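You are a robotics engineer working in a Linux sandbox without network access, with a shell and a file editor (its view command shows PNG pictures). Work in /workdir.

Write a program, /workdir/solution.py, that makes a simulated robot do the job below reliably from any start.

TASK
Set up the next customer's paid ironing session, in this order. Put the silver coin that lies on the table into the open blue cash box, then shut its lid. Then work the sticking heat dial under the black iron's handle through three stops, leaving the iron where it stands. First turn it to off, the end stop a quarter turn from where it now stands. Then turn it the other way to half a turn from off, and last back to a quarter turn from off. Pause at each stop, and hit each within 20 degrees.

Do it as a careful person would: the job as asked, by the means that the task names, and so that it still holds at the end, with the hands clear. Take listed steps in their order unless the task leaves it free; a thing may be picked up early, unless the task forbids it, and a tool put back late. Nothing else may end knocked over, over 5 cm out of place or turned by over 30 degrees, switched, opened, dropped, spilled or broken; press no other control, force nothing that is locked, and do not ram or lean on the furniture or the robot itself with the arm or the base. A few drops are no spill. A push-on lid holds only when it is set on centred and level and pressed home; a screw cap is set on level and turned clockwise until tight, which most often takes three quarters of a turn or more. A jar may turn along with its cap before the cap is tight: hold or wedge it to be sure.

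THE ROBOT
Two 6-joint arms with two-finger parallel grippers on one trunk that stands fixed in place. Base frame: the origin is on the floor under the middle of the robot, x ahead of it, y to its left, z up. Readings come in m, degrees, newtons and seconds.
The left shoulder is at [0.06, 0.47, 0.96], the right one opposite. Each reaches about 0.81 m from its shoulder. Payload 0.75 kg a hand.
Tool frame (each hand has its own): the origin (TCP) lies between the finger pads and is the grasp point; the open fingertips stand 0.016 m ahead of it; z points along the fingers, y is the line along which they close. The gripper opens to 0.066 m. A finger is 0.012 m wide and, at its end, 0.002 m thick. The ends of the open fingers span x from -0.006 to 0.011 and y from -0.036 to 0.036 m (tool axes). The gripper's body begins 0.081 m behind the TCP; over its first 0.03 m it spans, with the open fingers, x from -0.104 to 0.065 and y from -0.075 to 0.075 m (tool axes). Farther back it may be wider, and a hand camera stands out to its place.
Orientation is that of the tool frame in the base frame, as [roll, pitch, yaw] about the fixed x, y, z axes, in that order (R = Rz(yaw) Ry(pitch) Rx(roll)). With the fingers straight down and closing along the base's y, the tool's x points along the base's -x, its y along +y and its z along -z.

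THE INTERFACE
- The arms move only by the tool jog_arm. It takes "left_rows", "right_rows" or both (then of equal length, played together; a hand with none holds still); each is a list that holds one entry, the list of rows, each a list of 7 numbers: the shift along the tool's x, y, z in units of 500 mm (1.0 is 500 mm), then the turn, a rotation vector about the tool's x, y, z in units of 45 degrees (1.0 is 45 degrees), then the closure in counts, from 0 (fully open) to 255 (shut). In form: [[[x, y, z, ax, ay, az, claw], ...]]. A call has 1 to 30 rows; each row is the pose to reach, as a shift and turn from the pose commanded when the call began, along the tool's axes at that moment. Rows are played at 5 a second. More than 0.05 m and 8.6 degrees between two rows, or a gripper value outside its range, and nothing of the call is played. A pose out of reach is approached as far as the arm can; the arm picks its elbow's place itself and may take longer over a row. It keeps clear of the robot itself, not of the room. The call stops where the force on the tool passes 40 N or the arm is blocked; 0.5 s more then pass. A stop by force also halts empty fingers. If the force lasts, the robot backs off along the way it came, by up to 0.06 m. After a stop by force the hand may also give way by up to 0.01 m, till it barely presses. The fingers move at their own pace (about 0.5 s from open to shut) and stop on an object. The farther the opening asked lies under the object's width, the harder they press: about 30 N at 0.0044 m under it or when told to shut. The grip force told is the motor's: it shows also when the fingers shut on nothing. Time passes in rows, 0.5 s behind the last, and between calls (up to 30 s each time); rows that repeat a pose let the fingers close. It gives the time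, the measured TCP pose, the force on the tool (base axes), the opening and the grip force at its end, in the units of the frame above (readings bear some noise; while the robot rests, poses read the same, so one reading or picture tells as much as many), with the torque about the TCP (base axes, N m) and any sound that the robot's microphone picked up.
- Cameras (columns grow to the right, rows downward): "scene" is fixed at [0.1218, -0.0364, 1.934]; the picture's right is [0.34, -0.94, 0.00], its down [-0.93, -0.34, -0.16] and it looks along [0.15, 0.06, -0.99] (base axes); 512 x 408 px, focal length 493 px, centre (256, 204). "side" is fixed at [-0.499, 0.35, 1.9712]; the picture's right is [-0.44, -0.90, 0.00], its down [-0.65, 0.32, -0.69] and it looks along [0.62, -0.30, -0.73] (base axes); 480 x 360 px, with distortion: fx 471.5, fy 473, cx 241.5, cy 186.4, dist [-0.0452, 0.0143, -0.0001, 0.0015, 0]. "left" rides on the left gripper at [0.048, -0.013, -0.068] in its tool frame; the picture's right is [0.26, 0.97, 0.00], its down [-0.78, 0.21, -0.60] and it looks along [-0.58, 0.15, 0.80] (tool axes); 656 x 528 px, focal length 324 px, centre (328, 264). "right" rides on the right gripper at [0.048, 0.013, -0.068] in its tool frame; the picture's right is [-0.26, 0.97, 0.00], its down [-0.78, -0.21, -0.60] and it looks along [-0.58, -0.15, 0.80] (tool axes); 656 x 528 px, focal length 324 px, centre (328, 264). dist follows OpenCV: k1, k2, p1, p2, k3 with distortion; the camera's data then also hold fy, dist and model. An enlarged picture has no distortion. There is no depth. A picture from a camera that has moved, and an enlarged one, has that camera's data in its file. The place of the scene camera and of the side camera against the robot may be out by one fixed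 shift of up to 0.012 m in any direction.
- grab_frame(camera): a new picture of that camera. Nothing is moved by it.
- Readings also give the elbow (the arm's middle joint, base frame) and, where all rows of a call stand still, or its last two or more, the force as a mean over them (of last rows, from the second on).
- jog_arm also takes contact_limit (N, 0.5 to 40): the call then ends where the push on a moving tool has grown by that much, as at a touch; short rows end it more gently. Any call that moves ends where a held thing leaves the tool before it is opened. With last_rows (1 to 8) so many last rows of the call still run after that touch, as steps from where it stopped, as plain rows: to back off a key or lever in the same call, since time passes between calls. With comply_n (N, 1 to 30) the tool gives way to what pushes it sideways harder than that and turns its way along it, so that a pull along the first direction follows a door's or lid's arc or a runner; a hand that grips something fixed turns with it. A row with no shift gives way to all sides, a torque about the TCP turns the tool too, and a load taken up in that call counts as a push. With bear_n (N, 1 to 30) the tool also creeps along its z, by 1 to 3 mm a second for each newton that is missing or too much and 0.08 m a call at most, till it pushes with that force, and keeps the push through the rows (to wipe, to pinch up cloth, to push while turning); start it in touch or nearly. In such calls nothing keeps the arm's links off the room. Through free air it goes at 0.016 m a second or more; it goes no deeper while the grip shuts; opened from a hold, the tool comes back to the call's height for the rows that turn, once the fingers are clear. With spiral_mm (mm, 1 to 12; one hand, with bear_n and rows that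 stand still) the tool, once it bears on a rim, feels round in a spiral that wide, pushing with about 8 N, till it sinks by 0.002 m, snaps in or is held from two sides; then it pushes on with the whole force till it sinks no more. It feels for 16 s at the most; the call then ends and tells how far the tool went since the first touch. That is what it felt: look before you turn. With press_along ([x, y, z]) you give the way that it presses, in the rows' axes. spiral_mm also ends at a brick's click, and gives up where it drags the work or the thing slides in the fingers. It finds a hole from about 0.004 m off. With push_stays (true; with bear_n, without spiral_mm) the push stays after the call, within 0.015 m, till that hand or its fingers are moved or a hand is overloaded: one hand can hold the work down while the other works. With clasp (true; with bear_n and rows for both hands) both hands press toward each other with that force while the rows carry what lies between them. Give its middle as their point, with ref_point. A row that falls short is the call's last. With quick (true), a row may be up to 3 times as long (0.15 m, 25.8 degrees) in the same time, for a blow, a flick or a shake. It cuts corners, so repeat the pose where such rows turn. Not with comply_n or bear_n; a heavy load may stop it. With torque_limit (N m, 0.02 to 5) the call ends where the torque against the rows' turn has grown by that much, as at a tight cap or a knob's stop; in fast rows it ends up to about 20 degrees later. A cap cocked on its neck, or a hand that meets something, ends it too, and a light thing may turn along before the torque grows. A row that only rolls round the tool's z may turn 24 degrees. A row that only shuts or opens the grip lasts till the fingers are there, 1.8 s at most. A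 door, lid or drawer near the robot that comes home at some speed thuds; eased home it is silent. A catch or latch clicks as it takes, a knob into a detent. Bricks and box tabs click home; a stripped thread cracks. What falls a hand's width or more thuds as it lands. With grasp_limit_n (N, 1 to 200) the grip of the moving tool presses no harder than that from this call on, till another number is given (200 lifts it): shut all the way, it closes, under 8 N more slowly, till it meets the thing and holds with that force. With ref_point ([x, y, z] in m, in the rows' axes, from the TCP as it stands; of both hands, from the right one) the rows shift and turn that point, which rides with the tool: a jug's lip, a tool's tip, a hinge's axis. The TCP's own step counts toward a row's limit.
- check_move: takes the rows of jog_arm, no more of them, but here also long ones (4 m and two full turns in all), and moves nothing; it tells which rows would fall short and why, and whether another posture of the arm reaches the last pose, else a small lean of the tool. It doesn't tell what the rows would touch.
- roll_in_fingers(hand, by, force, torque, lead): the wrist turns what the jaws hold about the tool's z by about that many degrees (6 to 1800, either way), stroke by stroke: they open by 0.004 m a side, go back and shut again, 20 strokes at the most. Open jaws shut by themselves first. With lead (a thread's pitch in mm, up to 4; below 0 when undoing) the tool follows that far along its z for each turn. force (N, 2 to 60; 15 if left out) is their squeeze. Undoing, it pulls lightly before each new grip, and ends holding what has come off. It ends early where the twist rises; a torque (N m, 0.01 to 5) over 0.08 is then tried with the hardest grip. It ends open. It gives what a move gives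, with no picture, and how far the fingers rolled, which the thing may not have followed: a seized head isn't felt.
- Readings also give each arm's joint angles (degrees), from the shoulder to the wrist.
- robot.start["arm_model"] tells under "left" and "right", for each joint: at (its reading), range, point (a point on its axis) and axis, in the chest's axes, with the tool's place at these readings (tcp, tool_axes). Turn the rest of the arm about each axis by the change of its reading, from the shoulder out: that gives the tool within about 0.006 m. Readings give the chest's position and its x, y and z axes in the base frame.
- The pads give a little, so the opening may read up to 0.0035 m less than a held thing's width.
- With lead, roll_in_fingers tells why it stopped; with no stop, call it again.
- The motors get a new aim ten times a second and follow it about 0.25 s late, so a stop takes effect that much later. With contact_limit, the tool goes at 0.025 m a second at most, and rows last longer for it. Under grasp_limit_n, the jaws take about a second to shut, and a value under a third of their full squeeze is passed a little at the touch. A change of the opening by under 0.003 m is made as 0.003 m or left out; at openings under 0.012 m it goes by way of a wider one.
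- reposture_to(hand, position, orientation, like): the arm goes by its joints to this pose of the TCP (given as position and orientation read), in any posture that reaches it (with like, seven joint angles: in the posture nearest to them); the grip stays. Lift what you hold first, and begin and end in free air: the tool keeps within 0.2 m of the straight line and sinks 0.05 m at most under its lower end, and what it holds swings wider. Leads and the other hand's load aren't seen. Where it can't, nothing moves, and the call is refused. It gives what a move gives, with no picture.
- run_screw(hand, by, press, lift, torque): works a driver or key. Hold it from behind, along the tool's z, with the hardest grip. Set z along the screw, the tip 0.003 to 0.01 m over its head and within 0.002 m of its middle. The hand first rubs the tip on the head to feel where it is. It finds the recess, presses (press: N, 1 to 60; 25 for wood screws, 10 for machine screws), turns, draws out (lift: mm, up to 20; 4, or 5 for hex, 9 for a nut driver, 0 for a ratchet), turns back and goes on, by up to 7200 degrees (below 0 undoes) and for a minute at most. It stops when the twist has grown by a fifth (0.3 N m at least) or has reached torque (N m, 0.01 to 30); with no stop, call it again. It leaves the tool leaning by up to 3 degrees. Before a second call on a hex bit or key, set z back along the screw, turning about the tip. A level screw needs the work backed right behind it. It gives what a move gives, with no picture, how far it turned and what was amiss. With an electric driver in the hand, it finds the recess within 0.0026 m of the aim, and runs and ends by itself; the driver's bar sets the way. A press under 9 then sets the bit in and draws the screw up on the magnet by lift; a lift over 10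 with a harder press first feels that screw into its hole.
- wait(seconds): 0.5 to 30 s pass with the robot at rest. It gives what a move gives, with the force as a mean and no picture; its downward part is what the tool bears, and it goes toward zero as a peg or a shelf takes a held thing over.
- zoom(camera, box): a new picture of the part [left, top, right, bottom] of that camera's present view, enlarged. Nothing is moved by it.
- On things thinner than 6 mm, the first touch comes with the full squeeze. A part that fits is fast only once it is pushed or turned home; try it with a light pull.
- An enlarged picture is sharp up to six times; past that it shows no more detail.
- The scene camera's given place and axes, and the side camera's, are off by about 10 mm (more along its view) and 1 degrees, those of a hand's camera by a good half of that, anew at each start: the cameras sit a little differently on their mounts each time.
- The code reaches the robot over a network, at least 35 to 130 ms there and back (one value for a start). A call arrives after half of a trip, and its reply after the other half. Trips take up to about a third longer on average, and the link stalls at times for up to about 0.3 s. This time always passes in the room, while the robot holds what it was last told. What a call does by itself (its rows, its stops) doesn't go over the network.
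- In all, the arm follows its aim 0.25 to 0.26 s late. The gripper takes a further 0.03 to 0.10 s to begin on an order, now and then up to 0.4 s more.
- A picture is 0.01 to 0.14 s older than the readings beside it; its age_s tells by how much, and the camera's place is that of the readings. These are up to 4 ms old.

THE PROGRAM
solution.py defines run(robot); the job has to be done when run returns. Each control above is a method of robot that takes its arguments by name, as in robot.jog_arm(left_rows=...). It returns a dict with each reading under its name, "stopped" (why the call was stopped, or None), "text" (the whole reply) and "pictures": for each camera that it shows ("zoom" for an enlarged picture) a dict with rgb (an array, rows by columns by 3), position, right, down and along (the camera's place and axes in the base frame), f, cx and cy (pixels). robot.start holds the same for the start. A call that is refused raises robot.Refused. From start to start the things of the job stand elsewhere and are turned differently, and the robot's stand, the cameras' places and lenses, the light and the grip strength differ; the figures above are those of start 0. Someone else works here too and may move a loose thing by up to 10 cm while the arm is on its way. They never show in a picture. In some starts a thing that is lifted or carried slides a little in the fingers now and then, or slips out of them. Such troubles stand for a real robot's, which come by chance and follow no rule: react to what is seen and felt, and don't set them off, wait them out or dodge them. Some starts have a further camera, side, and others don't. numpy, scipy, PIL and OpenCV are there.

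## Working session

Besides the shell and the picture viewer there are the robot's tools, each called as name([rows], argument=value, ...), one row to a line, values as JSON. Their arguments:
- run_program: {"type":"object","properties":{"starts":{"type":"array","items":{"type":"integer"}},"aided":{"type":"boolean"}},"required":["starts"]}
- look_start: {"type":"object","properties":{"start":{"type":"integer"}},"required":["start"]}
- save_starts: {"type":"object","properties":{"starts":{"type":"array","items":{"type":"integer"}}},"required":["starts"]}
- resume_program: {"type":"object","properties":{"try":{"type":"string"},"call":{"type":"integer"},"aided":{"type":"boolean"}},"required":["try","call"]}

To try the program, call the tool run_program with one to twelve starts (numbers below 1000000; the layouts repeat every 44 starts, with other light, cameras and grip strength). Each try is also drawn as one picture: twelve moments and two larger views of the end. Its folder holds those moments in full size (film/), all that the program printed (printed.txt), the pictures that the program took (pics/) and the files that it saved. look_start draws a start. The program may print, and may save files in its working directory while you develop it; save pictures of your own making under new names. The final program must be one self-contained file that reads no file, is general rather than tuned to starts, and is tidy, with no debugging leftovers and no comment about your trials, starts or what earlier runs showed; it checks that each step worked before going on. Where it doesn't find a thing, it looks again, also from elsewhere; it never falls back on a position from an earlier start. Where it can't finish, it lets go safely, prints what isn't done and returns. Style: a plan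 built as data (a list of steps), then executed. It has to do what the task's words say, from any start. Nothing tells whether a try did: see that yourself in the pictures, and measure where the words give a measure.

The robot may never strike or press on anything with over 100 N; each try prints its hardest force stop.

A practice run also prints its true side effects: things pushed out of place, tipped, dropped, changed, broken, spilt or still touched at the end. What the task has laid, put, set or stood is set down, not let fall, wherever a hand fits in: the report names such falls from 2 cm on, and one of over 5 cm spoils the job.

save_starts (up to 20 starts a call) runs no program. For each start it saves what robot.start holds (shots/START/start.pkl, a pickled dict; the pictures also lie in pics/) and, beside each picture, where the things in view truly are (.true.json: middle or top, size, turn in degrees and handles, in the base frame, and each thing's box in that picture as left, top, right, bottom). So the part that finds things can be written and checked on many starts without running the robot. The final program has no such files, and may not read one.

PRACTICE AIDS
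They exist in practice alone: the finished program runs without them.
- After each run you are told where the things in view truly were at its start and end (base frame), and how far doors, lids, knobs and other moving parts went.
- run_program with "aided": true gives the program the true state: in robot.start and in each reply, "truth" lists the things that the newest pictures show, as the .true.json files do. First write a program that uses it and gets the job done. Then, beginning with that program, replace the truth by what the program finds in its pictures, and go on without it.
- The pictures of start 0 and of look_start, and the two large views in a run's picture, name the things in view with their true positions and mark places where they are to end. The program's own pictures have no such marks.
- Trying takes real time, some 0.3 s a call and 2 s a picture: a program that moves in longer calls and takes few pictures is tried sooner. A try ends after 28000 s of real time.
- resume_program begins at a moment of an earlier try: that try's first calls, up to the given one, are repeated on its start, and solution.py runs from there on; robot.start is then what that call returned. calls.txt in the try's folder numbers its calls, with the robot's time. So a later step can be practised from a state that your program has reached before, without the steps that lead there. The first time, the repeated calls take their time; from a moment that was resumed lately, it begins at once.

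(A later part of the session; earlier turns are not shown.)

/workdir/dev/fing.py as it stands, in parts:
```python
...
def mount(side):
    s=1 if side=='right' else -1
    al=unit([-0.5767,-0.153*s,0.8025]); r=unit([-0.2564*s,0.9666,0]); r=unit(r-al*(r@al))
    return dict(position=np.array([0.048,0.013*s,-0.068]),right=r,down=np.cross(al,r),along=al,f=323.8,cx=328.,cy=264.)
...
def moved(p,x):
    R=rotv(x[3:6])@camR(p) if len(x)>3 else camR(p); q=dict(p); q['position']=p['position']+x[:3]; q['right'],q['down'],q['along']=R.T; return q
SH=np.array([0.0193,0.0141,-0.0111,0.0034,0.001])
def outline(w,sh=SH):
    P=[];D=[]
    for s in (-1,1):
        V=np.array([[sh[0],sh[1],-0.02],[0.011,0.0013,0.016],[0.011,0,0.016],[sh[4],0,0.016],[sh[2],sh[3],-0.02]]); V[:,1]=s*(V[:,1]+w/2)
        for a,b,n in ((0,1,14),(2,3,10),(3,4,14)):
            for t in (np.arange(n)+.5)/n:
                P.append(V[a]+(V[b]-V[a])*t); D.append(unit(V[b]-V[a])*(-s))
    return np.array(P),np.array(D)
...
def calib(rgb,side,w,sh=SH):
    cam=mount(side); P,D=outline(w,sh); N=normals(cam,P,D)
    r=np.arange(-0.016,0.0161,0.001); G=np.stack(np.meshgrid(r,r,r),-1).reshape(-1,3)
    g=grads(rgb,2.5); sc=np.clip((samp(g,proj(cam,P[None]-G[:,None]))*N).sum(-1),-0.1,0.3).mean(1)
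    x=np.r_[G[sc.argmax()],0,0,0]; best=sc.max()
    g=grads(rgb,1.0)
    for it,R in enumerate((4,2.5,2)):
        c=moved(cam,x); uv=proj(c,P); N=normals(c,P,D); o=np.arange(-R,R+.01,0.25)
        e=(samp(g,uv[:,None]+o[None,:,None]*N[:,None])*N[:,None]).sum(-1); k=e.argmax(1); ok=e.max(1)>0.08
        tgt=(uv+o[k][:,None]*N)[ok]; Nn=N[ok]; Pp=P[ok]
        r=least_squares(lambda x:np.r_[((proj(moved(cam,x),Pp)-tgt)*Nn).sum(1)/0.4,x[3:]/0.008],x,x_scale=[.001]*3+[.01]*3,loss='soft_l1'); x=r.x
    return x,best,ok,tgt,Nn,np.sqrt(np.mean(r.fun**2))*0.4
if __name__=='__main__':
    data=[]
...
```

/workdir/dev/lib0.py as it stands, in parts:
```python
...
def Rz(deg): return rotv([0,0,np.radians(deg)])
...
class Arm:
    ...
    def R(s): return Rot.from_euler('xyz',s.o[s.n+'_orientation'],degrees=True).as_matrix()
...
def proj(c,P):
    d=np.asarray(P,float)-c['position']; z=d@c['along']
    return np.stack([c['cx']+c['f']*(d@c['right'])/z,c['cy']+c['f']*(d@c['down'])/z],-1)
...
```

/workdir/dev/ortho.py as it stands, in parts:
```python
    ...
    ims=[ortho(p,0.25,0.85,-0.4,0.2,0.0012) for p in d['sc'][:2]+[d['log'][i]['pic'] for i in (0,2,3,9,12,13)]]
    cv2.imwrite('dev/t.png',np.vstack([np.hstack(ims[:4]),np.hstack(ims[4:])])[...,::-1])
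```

run_program(starts=[41,2,6,8,12,20,26,39,40,43,10,0], aided=true)

```text
start 41: the program ran to its end; ended at 18 s after 20 calls; force stops 0; side effects: none; picture: runs/010_start41/film.png
truly, at the start (base frame, m): coin middle [0.32, -0.159, 0.781], turned -114.0 degrees; cash box middle [0.324, 0.213, 0.806], turned -64.0 degrees; cash box lid middle [0.441, 0.27, 0.914], turned to 105.0 degrees (shut 0.0, open 105.0); iron's heat dial middle [0.57, -0.203, 0.832], turned to 90.0 degrees (shut 0.0, open 270.0); coin middle [0.304, 0.267, 0.785], turned -55.0 degrees; iron middle [0.574, -0.218, 0.834], turned -76.0 degrees
truly, at the end (base frame, m): coin middle [0.32, -0.159, 0.781], turned -114.0 degrees; cash box middle [0.324, 0.213, 0.806], turned -64.0 degrees; cash box lid middle [0.441, 0.27, 0.914], turned to 105.0 degrees (shut 0.0, open 105.0); iron's heat dial middle [0.57, -0.203, 0.832], turned to 90.0 degrees (shut 0.0, open 270.0); iron middle [0.574, -0.218, 0.834], turned -76.0 degrees; maroon wrap middle [0.856, 0.042, 0.846], its own corners [[0.743, 0.215, 0.841], [0.742, -0.145, 0.842], [0.747, -0.139, 0.847], [0.747, 0.213, 0.846]], 29% lying open; green scarf middle [0.851, 0.045, 0.833], its own corners [[0.737, 0.216, 0.829], [0.736, -0.13, 0.83], [0.741, -0.127, 0.832], [0.742, 0.214, 0.832]], 28% lying open; striped towel middle [0.87, 0.043, 0.818], its own corners [[0.742, 0.221, 0.814], [0.742, -0.133, 0.815], [0.747, -0.134, 0.821], [0.747, 0.219, 0.82]], 27% lying open; cream shawl middle [0.879, 0.06, 0.865], its own corners [[0.757, 0.215, 0.863], [0.755, -0.094, 0.863], [0.76, -0.092, 0.869], [0.762, 0.213, 0.869]], 28% lying open
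truly, parts that move: cash box lid turns from 0 (shut) to 105 (open) degrees: 105 at the start, 105 to 105 on the way, 105 at the end; iron's heat dial turns from 0 (shut) to 270 (open) degrees: 90 at the start, 90 to 90 on the way, 90 at the end
{'name': 'iron', 'centre': [0.574, -0.218, 0.834], 'size': [0.244, 0.112, 0.108], 'yaw': -76.0, 'tilt': 0, 'foot_top_z': [0.78, 0.888], 'handles': [[0.569, -0.198, 0.876]]}

start 2: the program ran to its end; ended at 18 s after 20 calls; force stops 0; side effects: iron is still touched; picture: runs/010_start2/film.png
truly, at the start (base frame, m): coin middle [0.365, -0.137, 0.781], turned -47.0 degrees; cash box middle [0.423, 0.054, 0.807], turned -15.0 degrees; cash box lid middle [0.456, 0.18, 0.914], turned to 105.0 degrees (shut 0.0, open 105.0); iron's heat dial middle [0.654, -0.333, 0.832], turned to 90.0 degrees (shut 0.0, open 270.0); coin middle [0.369, 0.074, 0.785], turned -6.0 degrees
truly, at the end (base frame, m): coin middle [0.365, -0.137, 0.781], turned -47.0 degrees; cash box middle [0.423, 0.054, 0.807], turned -15.0 degrees; cash box lid middle [0.456, 0.18, 0.914], turned to 105.0 degrees (shut 0.0, open 105.0); iron's heat dial middle [0.68, -0.332, 0.832], turned to 90.0 degrees (shut 0.0, open 270.0); iron middle [0.668, -0.341, 0.834], turned -142.0 degrees; cream trousers middle [0.603, -0.72, 0.775], its own corners (two of the hem, then the upper outer ends) [[0.236, -0.954, 0.754], [0.349, -1.143, 0.754], [0.978, -0.384, 0.782], [0.845, -0.277, 0.786]], the middle of its top edge [0.911, -0.331, 0.791], 56% lying open; maroon wrap middle [0.906, -0.008, 0.846], its own corners [[0.793, 0.165, 0.841], [0.792, -0.195, 0.842], [0.797, -0.189, 0.847], [0.797, 0.163, 0.846]], 29% lying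 open; green scarf middle [0.901, -0.005, 0.833], its own corners [[0.787, 0.165, 0.829], [0.786, -0.18, 0.83], [0.791, -0.178, 0.832], [0.792, 0.164, 0.832]], 28% lying open
truly, parts that move: cash box lid turns from 0 (shut) to 105 (open) degrees: 105 at the start, 105 to 105 on the way, 105 at the end; iron's heat dial turns from 0 (shut) to 270 (open) degrees: 90 at the start, 90 to 90 on the way, 90 at the end
{'name': 'iron', 'centre': [0.668, -0.341, 0.834], 'size': [0.244, 0.112, 0.108], 'yaw': -142.0, 'tilt': 0, 'foot_top_z': [0.78, 0.888], 'handles': [[0.685, -0.328, 0.876]]}

start 6: the program ran to its end; ended at 18 s after 20 calls; force stops 0; side effects: none; picture: runs/010_start6/film.png
truly, at the start (base frame, m): coin middle [0.455, -0.124, 0.781], turned -100.0 degrees; cash box middle [0.44, 0.16, 0.806], turned 29.0 degrees; cash box lid middle [0.377, 0.273, 0.914], turned to 105.0 degrees (shut 0.0, open 105.0); iron's heat dial middle [0.644, -0.172, 0.832], turned to 90.0 degrees (shut 0.0, open 270.0); coin middle [0.387, 0.136, 0.785], turned 38.0 degrees
truly, at the end (base frame, m): coin middle [0.455, -0.124, 0.781], turned -100.0 degrees; cash box middle [0.44, 0.16, 0.806], turned 29.0 degrees; cash box lid middle [0.377, 0.273, 0.914], turned to 105.0 degrees (shut 0.0, open 105.0); iron's heat dial middle [0.644, -0.172, 0.832], turned to 90.0 degrees (shut 0.0, open 270.0); iron middle [0.642, -0.187, 0.834], turned -98.0 degrees; coin middle [0.387, 0.136, 0.785], turned 38.0 degrees; maroon wrap middle [0.906, 0.042, 0.846], its own corners [[0.793, 0.215, 0.841], [0.792, -0.145, 0.842], [0.797, -0.139, 0.847], [0.797, 0.213, 0.846]], 29% lying open; green scarf middle [0.901, 0.045, 0.833], its own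 corners [[0.787, 0.215, 0.829], [0.786, -0.13, 0.83], [0.791, -0.128, 0.832], [0.792, 0.214, 0.832]], 28% lying open; striped towel middle [0.92, 0.043, 0.818], its own corners [[0.792, 0.221, 0.814], [0.792, -0.133, 0.815], [0.797, -0.134, 0.821], [0.797, 0.219, 0.82]], 27% lying open; cream shawl middle [0.929, 0.06, 0.865], its own corners [[0.807, 0.215, 0.863], [0.805, -0.094, 0.863], [0.81, -0.092, 0.869], [0.812, 0.213, 0.869]], 28% lying open; navy towel middle [0.932, 0.053, 0.794], its own corners [[0.807, 0.228, 0.791], [0.808, -0.117, 0.79], [0.813, -0.117, 0.797], [0.812, 0.226, 0.797]], 28% lying open
truly, parts that move: cash box lid turns from 0 (shut) to 105 (open) degrees: 105 at the start, 105 to 105 on the way, 105 at the end; iron's heat dial turns from 0 (shut) to 270 (open) degrees: 90 at the start, 90 to 90 on the way, 90 at the end
{'name': 'iron', 'centre': [0.642, -0.187, 0.834], 'size': [0.244, 0.112, 0.108], 'yaw': -98.0, 'tilt': 0, 'foot_top_z': [0.78, 0.888], 'handles': [[0.644, -0.166, 0.876]]}

start 8: the program ran to its end; ended at 13 s after 20 calls; force stops 0; side effects: none; picture: runs/010_start8/film.png
truly, at the start (base frame, m): coin middle [0.298, 0.07, 0.781], turned 21.0 degrees; cash box middle [0.369, 0.307, 0.806], turned 144.0 degrees; cash box lid middle [0.293, 0.201, 0.914], turned to 105.0 degrees (shut 0.0, open 105.0); iron's heat dial middle [0.6, -0.267, 0.832], turned to 90.0 degrees (shut 0.0, open 270.0); coin middle [0.413, 0.269, 0.785], turned 154.0 degrees; iron rest middle [0.56, 0.6, 0.793], turned -90.0 degrees
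truly, at the end (base frame, m): coin middle [0.298, 0.07, 0.781], turned 21.0 degrees; cash box middle [0.369, 0.307, 0.806], turned 144.0 degrees; cash box lid middle [0.293, 0.201, 0.914], turned to 105.0 degrees (shut 0.0, open 105.0); iron's heat dial middle [0.6, -0.267, 0.832], turned to 90.0 degrees (shut 0.0, open 270.0); iron middle [0.585, -0.267, 0.834], turned -179.0 degrees; cream trousers middle [0.553, -0.67, 0.775], its own corners (two of the hem, then the upper outer ends) [[0.186, -0.904, 0.754], [0.299, -1.092, 0.754], [0.928, -0.334, 0.782], [0.795, -0.227, 0.786]], the middle of its top edge [0.861, -0.281, 0.791], 56% lying open; maroon wrap middle [0.856, 0.042, 0.846], its own corners [[0.743, 0.215, 0.841], [0.742, -0.145, 0.842], [0.747, -0.139, 0.847], [0.747, 0.213, 0.846]], 29% lying open; green scarf middle [0.851, 0.045, 0.833], its own corners [[0.737, 0.216, 0.829], [0.736, -0.13, 0.83], [0.741, -0.127, 0.832], [0.742, 0.214, 0.832]], 28% lying open; striped towel middle [0.87, 0.043, 0.818], its own corners [[0.742, 0.221, 0.814], [0.742, -0.133, 0.815], [0.747, -0.134, 0.821], [0.747, 0.219, 0.82]], 27% lying open
truly, parts that move: cash box lid turns from 0 (shut) to 105 (open) degrees: 105 at the start, 105 to 105 on the way, 105 at the end; iron's heat dial turns from 0 (shut) to 270 (open) degrees: 90 at the start, 90 to 90 on the way, 90 at the end
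{'name': 'iron', 'centre': [0.585, -0.267, 0.834], 'size': [0.244, 0.112, 0.108], 'yaw': -179.0, 'tilt': 0, 'foot_top_z': [0.78, 0.888], 'handles': [[0.606, -0.267, 0.876]]}

start 12: the program ran to its end; ended at 16 s after 20 calls; force stops 0; side effects: none; picture: runs/010_start12/film.png
truly, at the start (base frame, m): coin middle [0.306, 0.104, 0.781], turned -13.0 degrees; cash box middle [0.366, 0.312, 0.806], turned -128.0 degrees; cash box lid middle [0.468, 0.232, 0.914], turned to 105.0 degrees (shut 0.0, open 105.0); iron's heat dial middle [0.583, -0.176, 0.832], turned to 90.0 degrees (shut 0.0, open 270.0); coin middle [0.406, 0.354, 0.785], turned -119.0 degrees
truly, at the end (base frame, m): coin middle [0.306, 0.104, 0.781], turned -13.0 degrees; cash box middle [0.366, 0.312, 0.806], turned -128.0 degrees; cash box lid middle [0.468, 0.232, 0.914], turned to 105.0 degrees (shut 0.0, open 105.0); iron's heat dial middle [0.583, -0.176, 0.832], turned to 90.0 degrees (shut 0.0, open 270.0); iron middle [0.583, -0.191, 0.834], turned -92.0 degrees; maroon wrap middle [0.856, 0.092, 0.846], its own corners [[0.743, 0.265, 0.841], [0.742, -0.095, 0.842], [0.747, -0.089, 0.847], [0.747, 0.263, 0.846]], 29% lying open; green scarf middle [0.851, 0.095, 0.833], its own corners [[0.737, 0.266, 0.829], [0.736, -0.08, 0.83], [0.741, -0.077, 0.832], [0.742, 0.264, 0.832]], 28% lying open; cream trousers middle [0.553, -0.62, 0.775], its own corners (two of the hem, then the upper outer ends) [[0.186, -0.854, 0.754], [0.299, -1.042, 0.754], [0.928, -0.284, 0.782], [0.795, -0.177, 0.786]], the middle of its top edge [0.861, -0.231, 0.791], 56% lying open; striped towel middle [0.87, 0.093, 0.818], its own corners [[0.742, 0.271, 0.814],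 [0.742, -0.083, 0.815], [0.747, -0.084, 0.821], [0.747, 0.269, 0.82]], 27% lying open
truly, parts that move: cash box lid turns from 0 (shut) to 105 (open) degrees: 105 at the start, 105 to 105 on the way, 105 at the end; iron's heat dial turns from 0 (shut) to 270 (open) degrees: 90 at the start, 90 to 90 on the way, 90 at the end
{'name': 'iron', 'centre': [0.583, -0.191, 0.834], 'size': [0.244, 0.112, 0.108], 'yaw': -92.0, 'tilt': 0, 'foot_top_z': [0.78, 0.888], 'handles': [[0.584, -0.17, 0.876]]}

start 20: the program ran to its end; ended at 15 s after 20 calls; force stops 0; side effects: none; picture: runs/010_start20/film.png
truly, at the start (base frame, m): coin middle [0.339, 0.023, 0.781], turned 87.0 degrees; cash box middle [0.373, 0.28, 0.806], turned 121.0 degrees; cash box lid middle [0.261, 0.214, 0.914], turned to 105.0 degrees (shut 0.0, open 105.0); iron's heat dial middle [0.633, -0.291, 0.832], turned to 90.0 degrees (shut 0.0, open 270.0); coin middle [0.398, 0.228, 0.785], turned 130.0 degrees
truly, at the end (base frame, m): coin middle [0.339, 0.023, 0.781], turned 87.0 degrees; cash box middle [0.373, 0.28, 0.806], turned 121.0 degrees; cash box lid middle [0.261, 0.214, 0.914], turned to 105.0 degrees (shut 0.0, open 105.0); iron's heat dial middle [0.633, -0.291, 0.832], turned to 90.0 degrees (shut 0.0, open 270.0); iron middle [0.627, -0.278, 0.834], turned 116.0 degrees; cream trousers middle [0.603, -0.72, 0.775], its own corners (two of the hem, then the upper outer ends) [[0.236, -0.954, 0.754], [0.349, -1.142, 0.754], [0.978, -0.384, 0.782], [0.845, -0.277, 0.786]], the middle of its top edge [0.911, -0.331, 0.791], 56% lying open; maroon wrap middle [0.906, -0.008, 0.846], its own corners [[0.793, 0.165, 0.841], [0.792, -0.195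, 0.842], [0.797, -0.189, 0.847], [0.797, 0.163, 0.846]], 29% lying open; green scarf middle [0.901, -0.005, 0.833], its own corners [[0.787, 0.166, 0.829], [0.786, -0.18, 0.83], [0.791, -0.177, 0.832], [0.792, 0.164, 0.832]], 28% lying open; striped towel middle [0.92, -0.007, 0.818], its own corners [[0.792, 0.171, 0.814], [0.792, -0.183, 0.815], [0.797, -0.184, 0.821], [0.797, 0.169, 0.82]], 27% lying open
truly, parts that move: cash box lid turns from 0 (shut) to 105 (open) degrees: 105 at the start, 105 to 105 on the way, 105 at the end; iron's heat dial turns from 0 (shut) to 270 (open) degrees: 90 at the start, 90 to 90 on the way, 90 at the end
{'name': 'iron', 'centre': [0.627, -0.278, 0.834], 'size': [0.244, 0.112, 0.108], 'yaw': 116.0, 'tilt': 0, 'foot_top_z': [0.78, 0.888], 'handles': [[0.636, -0.296, 0.876]]}

start 26: the program ran to its end; ended at 15 s after 20 calls; force stops 0; side effects: none; picture: runs/010_start26/film.png
truly, at the start (base frame, m): coin middle [0.292, 0.035, 0.781], turned 87.0 degrees; cash box middle [0.399, 0.224, 0.806], turned 95.0 degrees; cash box lid middle [0.27, 0.212, 0.914], turned to 105.0 degrees (shut 0.0, open 105.0); iron's heat dial middle [0.545, -0.135, 0.832], turned to 90.0 degrees (shut 0.0, open 270.0); coin middle [0.399, 0.166, 0.785], turned 104.0 degrees
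truly, at the end (base frame, m): coin middle [0.292, 0.035, 0.781], turned 87.0 degrees; cash box middle [0.399, 0.224, 0.806], turned 95.0 degrees; cash box lid middle [0.27, 0.212, 0.914], turned to 105.0 degrees (shut 0.0, open 105.0); iron's heat dial middle [0.545, -0.135, 0.832], turned to 90.0 degrees (shut 0.0, open 270.0); iron middle [0.545, -0.12, 0.834], turned 88.0 degrees; coin middle [0.399, 0.166, 0.785], turned 104.0 degrees; green scarf middle [0.851, 0.095, 0.833], its own corners [[0.737, 0.266, 0.829], [0.736, -0.08, 0.83], [0.741, -0.077, 0.832], [0.742, 0.264, 0.832]], 28% lying open; maroon wrap middle [0.856, 0.092, 0.846], its own corners [[0.743, 0.265, 0.841], [0.742, -0.095, 0.842], [0.747, -0.089, 0.847], [0.747, 0.263, 0.846]], 29% lying open
truly, parts that move: cash box lid turns from 0 (shut) to 105 (open) degrees: 105 at the start, 105 to 105 on the way, 105 at the end; iron's heat dial turns from 0 (shut) to 270 (open) degrees: 90 at the start, 90 to 90 on the way, 90 at the end
{'name': 'iron', 'centre': [0.545, -0.12, 0.834], 'size': [0.244, 0.112, 0.108], 'yaw': 88.0, 'tilt': 0, 'foot_top_z': [0.78, 0.888], 'handles': [[0.544, -0.141, 0.876]]}

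start 39: the program ran to its end; ended at 18 s after 20 calls; force stops 0; side effects: none; picture: runs/010_start39/film.png
truly, at the start (base frame, m): coin middle [0.366, -0.04, 0.781], turned 81.0 degrees; cash box middle [0.403, 0.137, 0.806], turned 5.0 degrees; cash box lid middle [0.391, 0.266, 0.914], turned to 105.0 degrees (shut 0.0, open 105.0); iron's heat dial middle [0.605, -0.197, 0.832], turned to 90.0 degrees (shut 0.0, open 270.0); coin middle [0.345, 0.137, 0.785], turned 15.0 degrees
truly, at the end (base frame, m): coin middle [0.366, -0.04, 0.781], turned 81.0 degrees; cash box middle [0.403, 0.137, 0.806], turned 5.0 degrees; cash box lid middle [0.391, 0.266, 0.914], turned to 105.0 degrees (shut 0.0, open 105.0); iron's heat dial middle [0.605, -0.197, 0.832], turned to 90.0 degrees (shut 0.0, open 270.0); iron middle [0.606, -0.212, 0.834], turned -84.0 degrees; coin middle [0.345, 0.137, 0.785], turned 15.0 degrees; maroon wrap middle [0.906, 0.042, 0.846], its own corners [[0.793, 0.215, 0.841], [0.792, -0.145, 0.842], [0.797, -0.139, 0.847], [0.797, 0.213, 0.846]], 29% lying open; green scarf middle [0.901, 0.045, 0.833], its own corners [[0.787, 0.215, 0.829], [0.786, -0.13, 0.83], [0.791, -0.128, 0.832], [0.792, 0.214, 0.832]], 28% lying open; striped towel middle [0.92, 0.043, 0.818], its own corners [[0.792, 0.221, 0.814], [0.792, -0.133, 0.815], [0.797, -0.134, 0.821], [0.797, 0.219, 0.82]], 27% lying open
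truly, parts that move: cash box lid turns from 0 (shut) to 105 (open) degrees: 105 at the start, 105 to 105 on the way, 105 at the end; iron's heat dial turns from 0 (shut) to 270 (open) degrees: 90 at the start, 90 to 90 on the way, 90 at the end
{'name': 'iron', 'centre': [0.606, -0.212, 0.834], 'size': [0.244, 0.112, 0.108], 'yaw': -84.0, 'tilt': 0, 'foot_top_z': [0.78, 0.888], 'handles': [[0.604, -0.191, 0.876]]}

start 40: the program ran to its end; ended at 17 s after 20 calls; force stops 0; side effects: none; picture: runs/010_start40/film.png
truly, at the start (base frame, m): coin middle [0.371, -0.195, 0.781], turned 146.0 degrees; cash box middle [0.411, 0.05, 0.806], turned -163.0 degrees; cash box lid middle [0.449, -0.074, 0.914], turned to 105.0 degrees (shut 0.0, open 105.0); iron's heat dial middle [0.617, -0.328, 0.832], turned to 90.0 degrees (shut 0.0, open 270.0); coin middle [0.467, 0.062, 0.785], turned -154.0 degrees
truly, at the end (base frame, m): coin middle [0.371, -0.195, 0.781], turned 146.0 degrees; cash box middle [0.411, 0.05, 0.806], turned -163.0 degrees; cash box lid middle [0.449, -0.074, 0.914], turned to 105.0 degrees (shut 0.0, open 105.0); iron's heat dial middle [0.617, -0.328, 0.832], turned to 90.0 degrees (shut 0.0, open 270.0); iron middle [0.613, -0.313, 0.834], turned 107.0 degrees; cream trousers middle [0.603, -0.72, 0.775], its own corners (two of the hem, then the upper outer ends) [[0.236, -0.954, 0.754], [0.349, -1.143, 0.754], [0.978, -0.384, 0.782], [0.845, -0.277, 0.786]], the middle of its top edge [0.911, -0.331, 0.791], 56% lying open; coin middle [0.467, 0.062, 0.785], turned -154.0 degrees
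truly, parts that move: cash box lid turns from 0 (shut) to 105 (open) degrees: 105 at the start, 105 to 105 on the way, 105 at the end; iron's heat dial turns from 0 (shut) to 270 (open) degrees: 90 at the start, 90 to 90 on the way, 90 at the end
{'name': 'iron', 'centre': [0.613, -0.313, 0.834], 'size': [0.244, 0.112, 0.108], 'yaw': 107.0, 'tilt': 0, 'foot_top_z': [0.78, 0.888], 'handles': [[0.619, -0.333, 0.876]]}

start 43: the program ran to its end; ended at 20 s after 20 calls; force stops 0; side effects: iron is still touched; picture: runs/010_start43/film.png
truly, at the start (base frame, m): coin middle [0.348, -0.146, 0.781], turned -12.0 degrees; cash box middle [0.387, 0.14, 0.806], turned 7.0 degrees; cash box lid middle [0.372, 0.269, 0.914], turned to 105.0 degrees (shut 0.0, open 105.0); iron's heat dial middle [0.583, -0.232, 0.832], turned to 90.0 degrees (shut 0.0, open 270.0); coin middle [0.329, 0.138, 0.785], turned 16.0 degrees
truly, at the end (base frame, m): coin middle [0.348, -0.146, 0.781], turned -12.0 degrees; cash box middle [0.387, 0.14, 0.806], turned 7.0 degrees; cash box lid middle [0.372, 0.269, 0.914], turned to 105.0 degrees (shut 0.0, open 105.0); iron's heat dial middle [0.595, -0.228, 0.832], turned to 90.0 degrees (shut 0.0, open 270.0); iron middle [0.601, -0.242, 0.834], turned -68.0 degrees; maroon wrap middle [0.856, -0.008, 0.846], its own corners [[0.743, 0.165, 0.841], [0.742, -0.195, 0.842], [0.747, -0.189, 0.847], [0.747, 0.163, 0.846]], 29% lying open; green scarf middle [0.851, -0.005, 0.833], its own corners [[0.737, 0.166, 0.829], [0.736, -0.18, 0.83], [0.741, -0.177, 0.832], [0.742, 0.164, 0.832]], 28% lying open; striped towel middle [0.87, -0.007, 0.818], its own corners [[0.742, 0.171, 0.814], [0.742, -0.183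, 0.815], [0.747, -0.184, 0.821], [0.747, 0.169, 0.82]], 27% lying open; coin middle [0.329, 0.138, 0.785], turned 16.0 degrees; cream shawl middle [0.879, 0.01, 0.865], its own corners [[0.757, 0.165, 0.863], [0.755, -0.144, 0.863], [0.76, -0.142, 0.869], [0.762, 0.163, 0.869]], 28% lying open; navy towel middle [0.882, 0.004, 0.794], its own corners [[0.757, 0.178, 0.791], [0.758, -0.167, 0.79], [0.763, -0.167, 0.797], [0.762, 0.176, 0.797]], 28% lying open
truly, parts that move: cash box lid turns from 0 (shut) to 105 (open) degrees: 105 at the start, 105 to 105 on the way, 105 at the end; iron's heat dial turns from 0 (shut) to 270 (open) degrees: 90 at the start, 90 to 90 on the way, 90 at the end
{'name': 'iron', 'centre': [0.601, -0.242, 0.834], 'size': [0.244, 0.112, 0.108], 'yaw': -68.0, 'tilt': 0, 'foot_top_z': [0.78, 0.888], 'handles': [[0.593, -0.223, 0.876]]}

start 10: the program ran to its end; ended at 17 s after 20 calls; force stops 0; side effects: none; picture: runs/010_start10/film.png
truly, at the start (base frame, m): coin middle [0.447, -0.04, 0.781], turned 39.0 degrees; cash box middle [0.333, 0.156, 0.806], turned -56.0 degrees; cash box lid middle [0.441, 0.228, 0.914], turned to 105.0 degrees (shut 0.0, open 105.0); iron's heat dial middle [0.589, -0.285, 0.832], turned to 90.0 degrees (shut 0.0, open 270.0); coin middle [0.305, 0.207, 0.785], turned -47.0 degrees
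truly, at the end (base frame, m): coin middle [0.447, -0.04, 0.781], turned 39.0 degrees; cash box middle [0.333, 0.156, 0.806], turned -56.0 degrees; cash box lid middle [0.441, 0.228, 0.914], turned to 105.0 degrees (shut 0.0, open 105.0); iron's heat dial middle [0.589, -0.285, 0.832], turned to 90.0 degrees (shut 0.0, open 270.0); iron middle [0.583, -0.271, 0.834], turned 114.0 degrees; cream trousers middle [0.553, -0.67, 0.775], its own corners (two of the hem, then the upper outer ends) [[0.186, -0.904, 0.754], [0.299, -1.092, 0.754], [0.928, -0.334, 0.782], [0.795, -0.227, 0.786]], the middle of its top edge [0.861, -0.281, 0.791], 56% lying open
truly, parts that move: cash box lid turns from 0 (shut) to 105 (open) degrees: 105 at the start, 105 to 105 on the way, 105 at the end; iron's heat dial turns from 0 (shut) to 270 (open) degrees: 90 at the start, 90 to 90 on the way, 90 at the end
{'name': 'iron', 'centre': [0.583, -0.271, 0.834], 'size': [0.244, 0.112, 0.108], 'yaw': 114.0, 'tilt': 0, 'foot_top_z': [0.78, 0.888], 'handles': [[0.591, -0.29, 0.876]]}

start 0: the program ran to its end; ended at 15 s after 20 calls; force stops 0; side effects: none; picture: runs/010_start0/film.png
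truly, at the start (base frame, m): coin middle [0.274, 0.12, 0.781], turned -59.0 degrees; cash box middle [0.28, 0.324, 0.806], turned 95.0 degrees; cash box lid middle [0.282, 0.324, 0.856], turned to -0.0 degrees (shut 0.0, open 105.0); iron's heat dial middle [0.584, -0.261, 0.832], turned to 90.0 degrees (shut 0.0, open 270.0)
truly, at the end (base frame, m): coin middle [0.274, 0.12, 0.781], turned -59.0 degrees; cash box middle [0.28, 0.324, 0.806], turned 95.0 degrees; cash box lid middle [0.282, 0.324, 0.856], turned to -0.0 degrees (shut 0.0, open 105.0); iron's heat dial middle [0.584, -0.261, 0.832], turned to 90.0 degrees (shut 0.0, open 270.0); iron middle [0.584, -0.246, 0.834], turned 89.0 degrees; cream trousers middle [0.553, -0.67, 0.775], its own corners (two of the hem, then the upper outer ends) [[0.186, -0.904, 0.754], [0.299, -1.092, 0.754], [0.928, -0.334, 0.782], [0.795, -0.227, 0.786]], the middle of its top edge [0.861, -0.281, 0.791], 56% lying open; maroon wrap middle [0.856, 0.042, 0.846], its own corners [[0.743, 0.215, 0.841], [0.742, -0.145, 0.842], [0.747, -0.139, 0.847], [0.747, 0.213, 0.846]], 29% lying open; green scarf middle [0.851, 0.045, 0.833], its own corners [[0.737, 0.216, 0.829], [0.736, -0.13, 0.83], [0.741, -0.127, 0.832], [0.742, 0.214, 0.832]], 28% lying open
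truly, parts that move: cash box lid turns from 0 (shut) to 105 (open) degrees: -0 at the start, -0 to -0 on the way, -0 at the end; iron's heat dial turns from 0 (shut) to 270 (open) degrees: 90 at the start, 90 to 90 on the way, 90 at the end
{'name': 'iron', 'centre': [0.584, -0.246, 0.834], 'size': [0.244, 0.112, 0.108], 'yaw': 89.0, 'tilt': 0, 'foot_top_z': [0.78, 0.888], 'handles': [[0.584, -0.267, 0.876]]}
```

```bash
cd /workdir; cat > dev/show10.py <<'E'
import sys; sys.path.insert(0,'dev')
from lib0 import *
S=[41, 2, 6, 8, 12, 20, 26, 39, 40, 43, 10, 0]
def tile(ims,cols,out,sc=1):
    ims=[cv2.resize(i,None,fx=sc,fy=sc,interpolation=cv2.INTER_AREA) if sc!=1 else i for i in ims]
    while len(ims)%cols: ims.append(ims[0]*0)
    cv2.imwrite(out,np.vstack([np.hstack(ims[i:i+cols]) for i in range(0,len(ims),cols)])[...,::-1])
def lab(im,t):
    im=np.ascontiguousarray(im).copy(); cv2.putText(im,str(t),(4,20),0,0.6,(255,255,0),2); return im
if __name__=='__main__':
    L={s:pickle.load(open(f'runs/010_start{s}/cal.pkl','rb')) for s in S}
    tile([lab(L[s]['iron6']['rgb'],s) for s in S],4,'dev/t.png',0.95)
    tile([lab(L[s]['views'][1]['z']['rgb'],s) for s in S],4,'dev/t2.png',0.75)
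E
python3 dev/show10.py
```

```text
(no output)
```

View /workdir/dev/t.png

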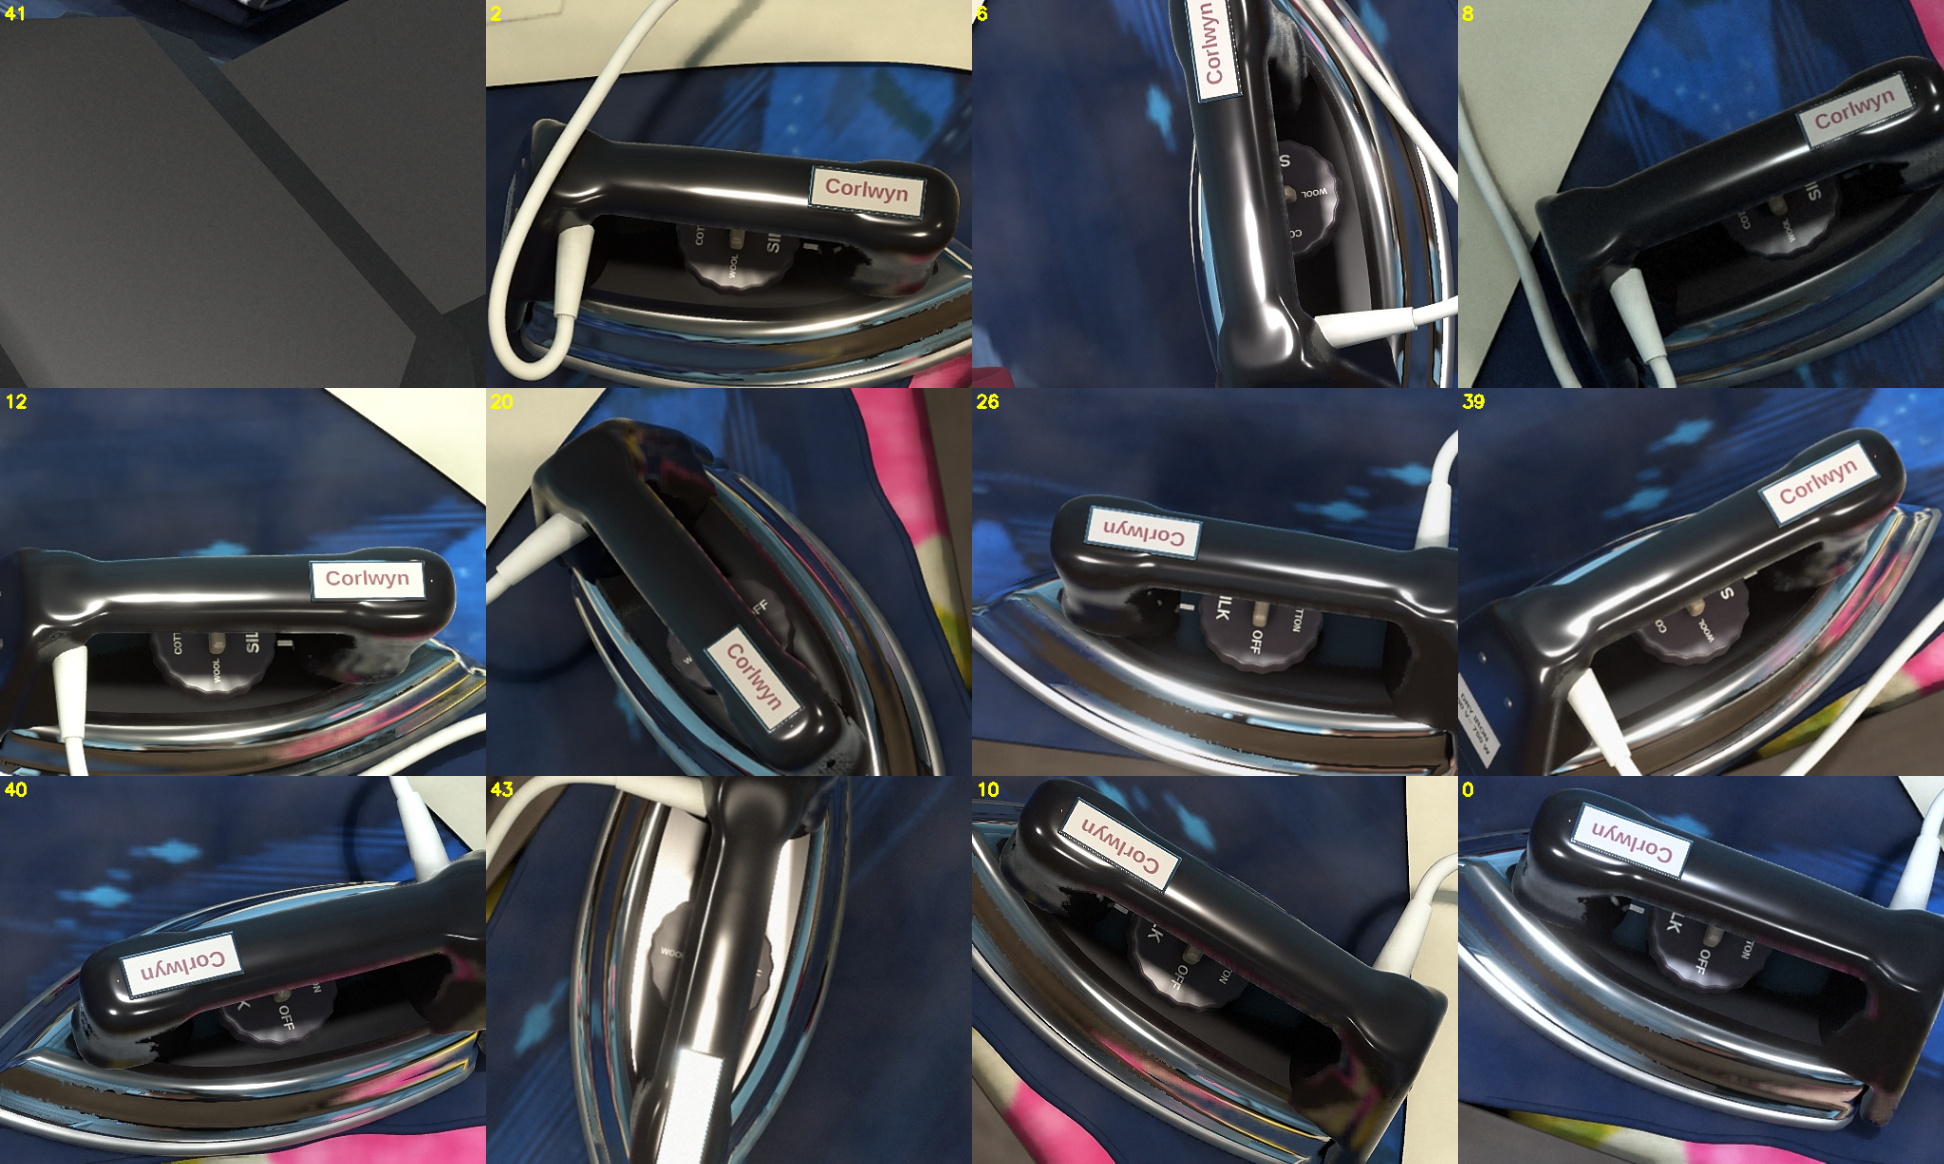

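View /workdir/dev/t2.png

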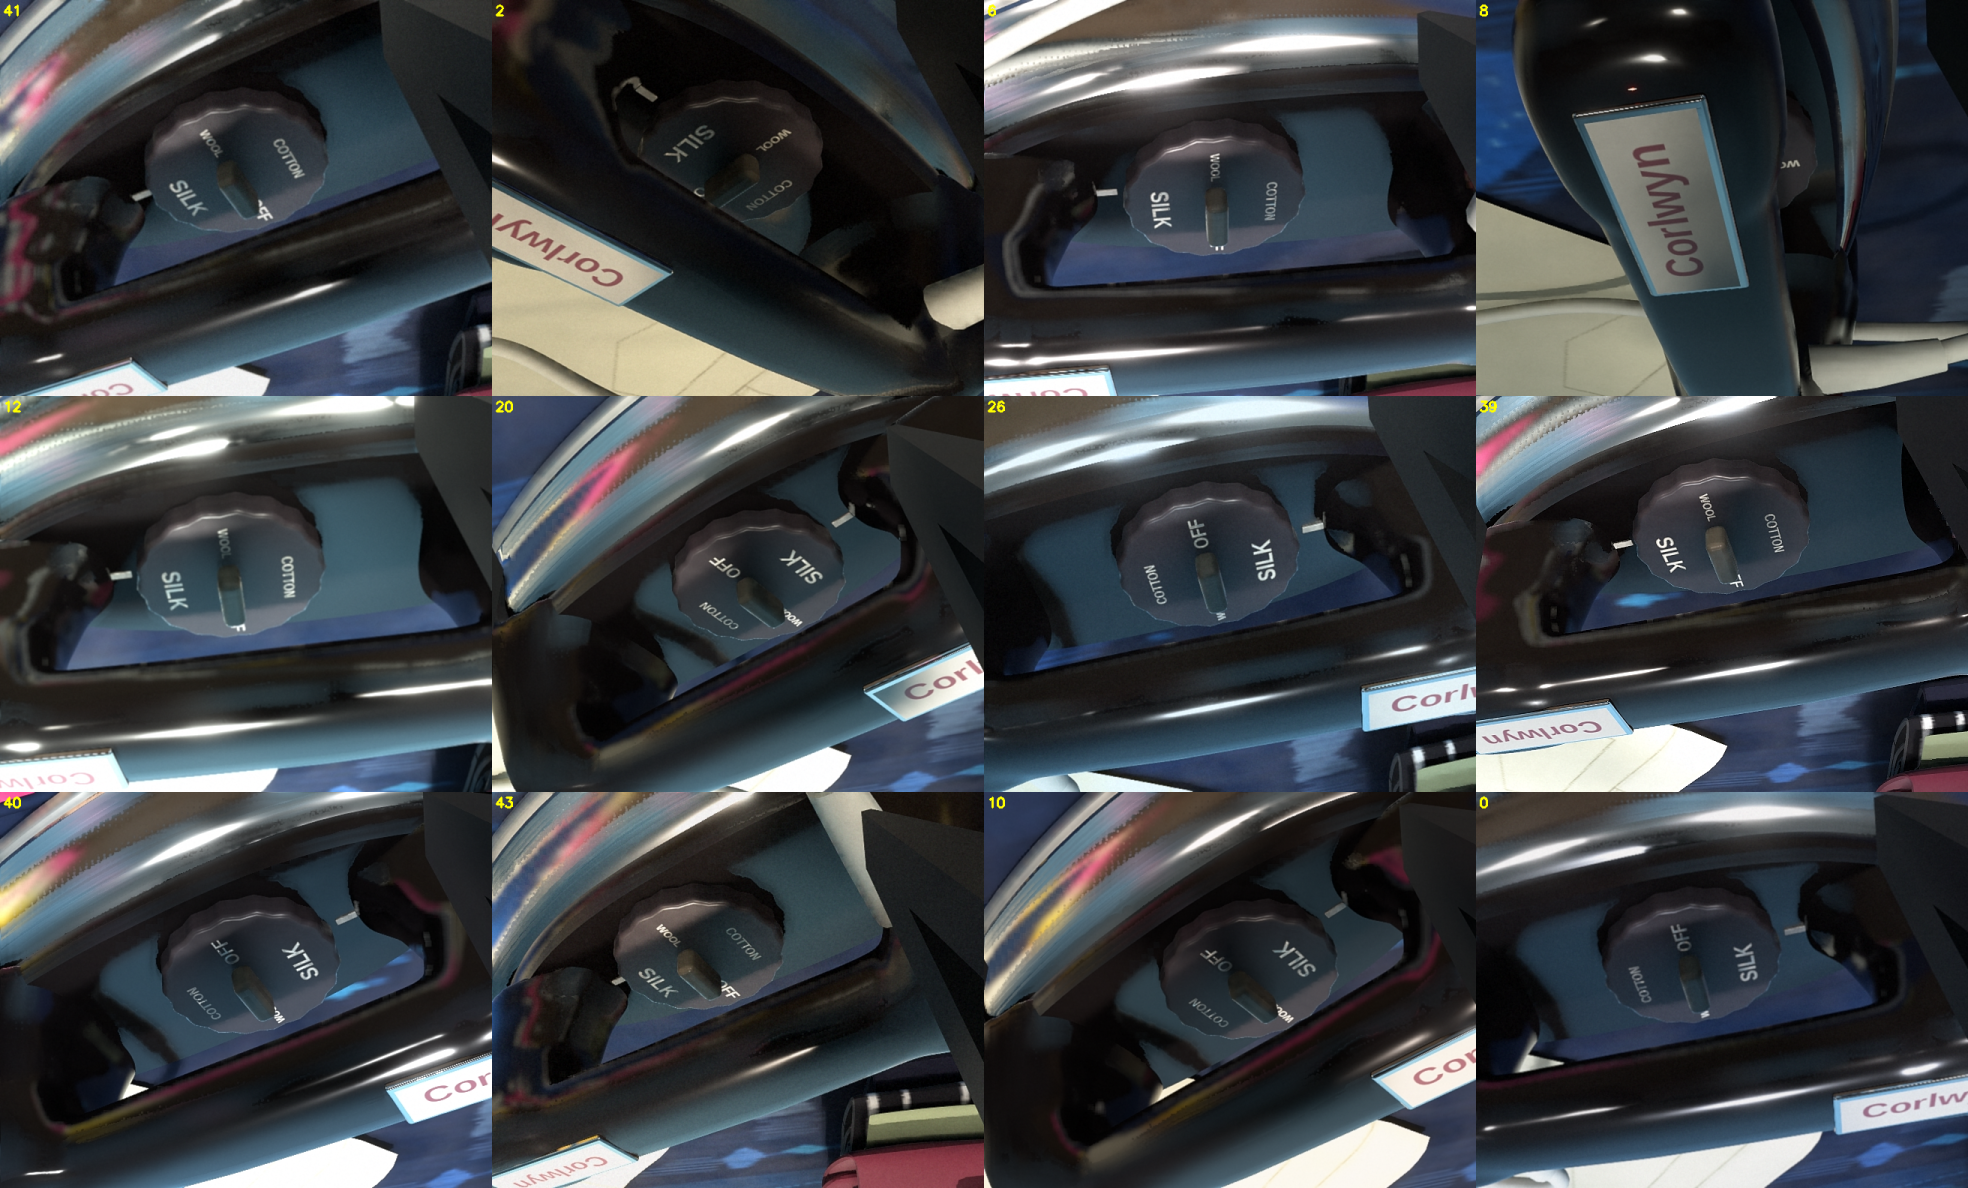

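```bash
cd /workdir; sed -i 's/SH=np.array(\[0.0193,0.0141,-0.0111,0.0034,0.001\])/SH=np.array([0.0161,0.0155,-0.0133,0.0028,-0.0018])/; s/\[0.011,0.0013,0.016\],\[0.011,0,0.016\]/[0.0082,0.0013,0.016],[0.0082,0,0.016]/; s/np.arange(-0.016,0.0161,0.001)/np.arange(-0.018,0.0181,0.0012)/' dev/fing.py
cat > dev/dialref.py <<'E'
import sys; sys.path.insert(0,'dev')
from lib0 import *
from fing import *
from show10 import tile,lab,S
def plane(pic,c,yaw,half,res,rgb=None):
    a=np.arange(-half[0],half[0],res)+res/2;b=-(np.arange(-half[1],half[1],res)+res/2)
    X,Y=np.meshgrid(a,b); P=np.stack([X,Y,0*X],-1)@Rz(yaw).T+c
    uv=(proj(pic,P)-0.5).astype(np.float32)
    return cv2.remap(pic['rgb'] if rgb is None else rgb,uv,None,cv2.INTER_LINEAR)
def handcam(pic,p,R,m):
    q=dict(pic); q['position']=p+R@m['position']
    for k in('right','down','along'): q[k]=R@m[k]
    return q
L={s:pickle.load(open(f'runs/010_start{s}/cal.pkl','rb')) for s in S}
if __name__=='__main__':
    ims=[]
    for s in (26,0,2,12,10,40):
        T=L[s]['T']; D=np.array(T["iron's heat dial"]['centre']); yaw=T['iron']['yaw']
        if s==2: yaw=-135
        ims.append(lab(plane(L[s]['iron6'],D+[0,0,0.004],yaw,(0.05,0.05),0.0002),s))
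    for s in (26,0,6,12,39,40):
        T=L[s]['T']; D=np.array(T["iron's heat dial"]['centre']); yaw=T['iron']['yaw']; v=L[s]['views']
        x=calib(v[0]['pic']['rgb'],'right',v[0]['w'])[0]; m=moved(mount('right'),x); print(s,x[:3]*1000)
        ims.append(lab(plane(handcam(v[1]['z'],v[1]['p'],v[1]['R'],m),D+[0,0,0.004],yaw,(0.05,0.05),0.0002),s))
    tile([(255*(i/255.)**0.6).astype(np.uint8) for i in ims],4,'dev/t.png')
E
python3 dev/dialref.py
```

```text
26 [-4.7311  2.0121 -1.6122]
0 [0.9615 2.8775 0.3553]
6 [ 2.0179 -1.1216  3.1586]
12 [-4.6359  0.9045  5.7921]
39 [ 0.8854 -3.0536 -8.4929]
40 [ 2.1387 -1.8895 -0.9121]
```

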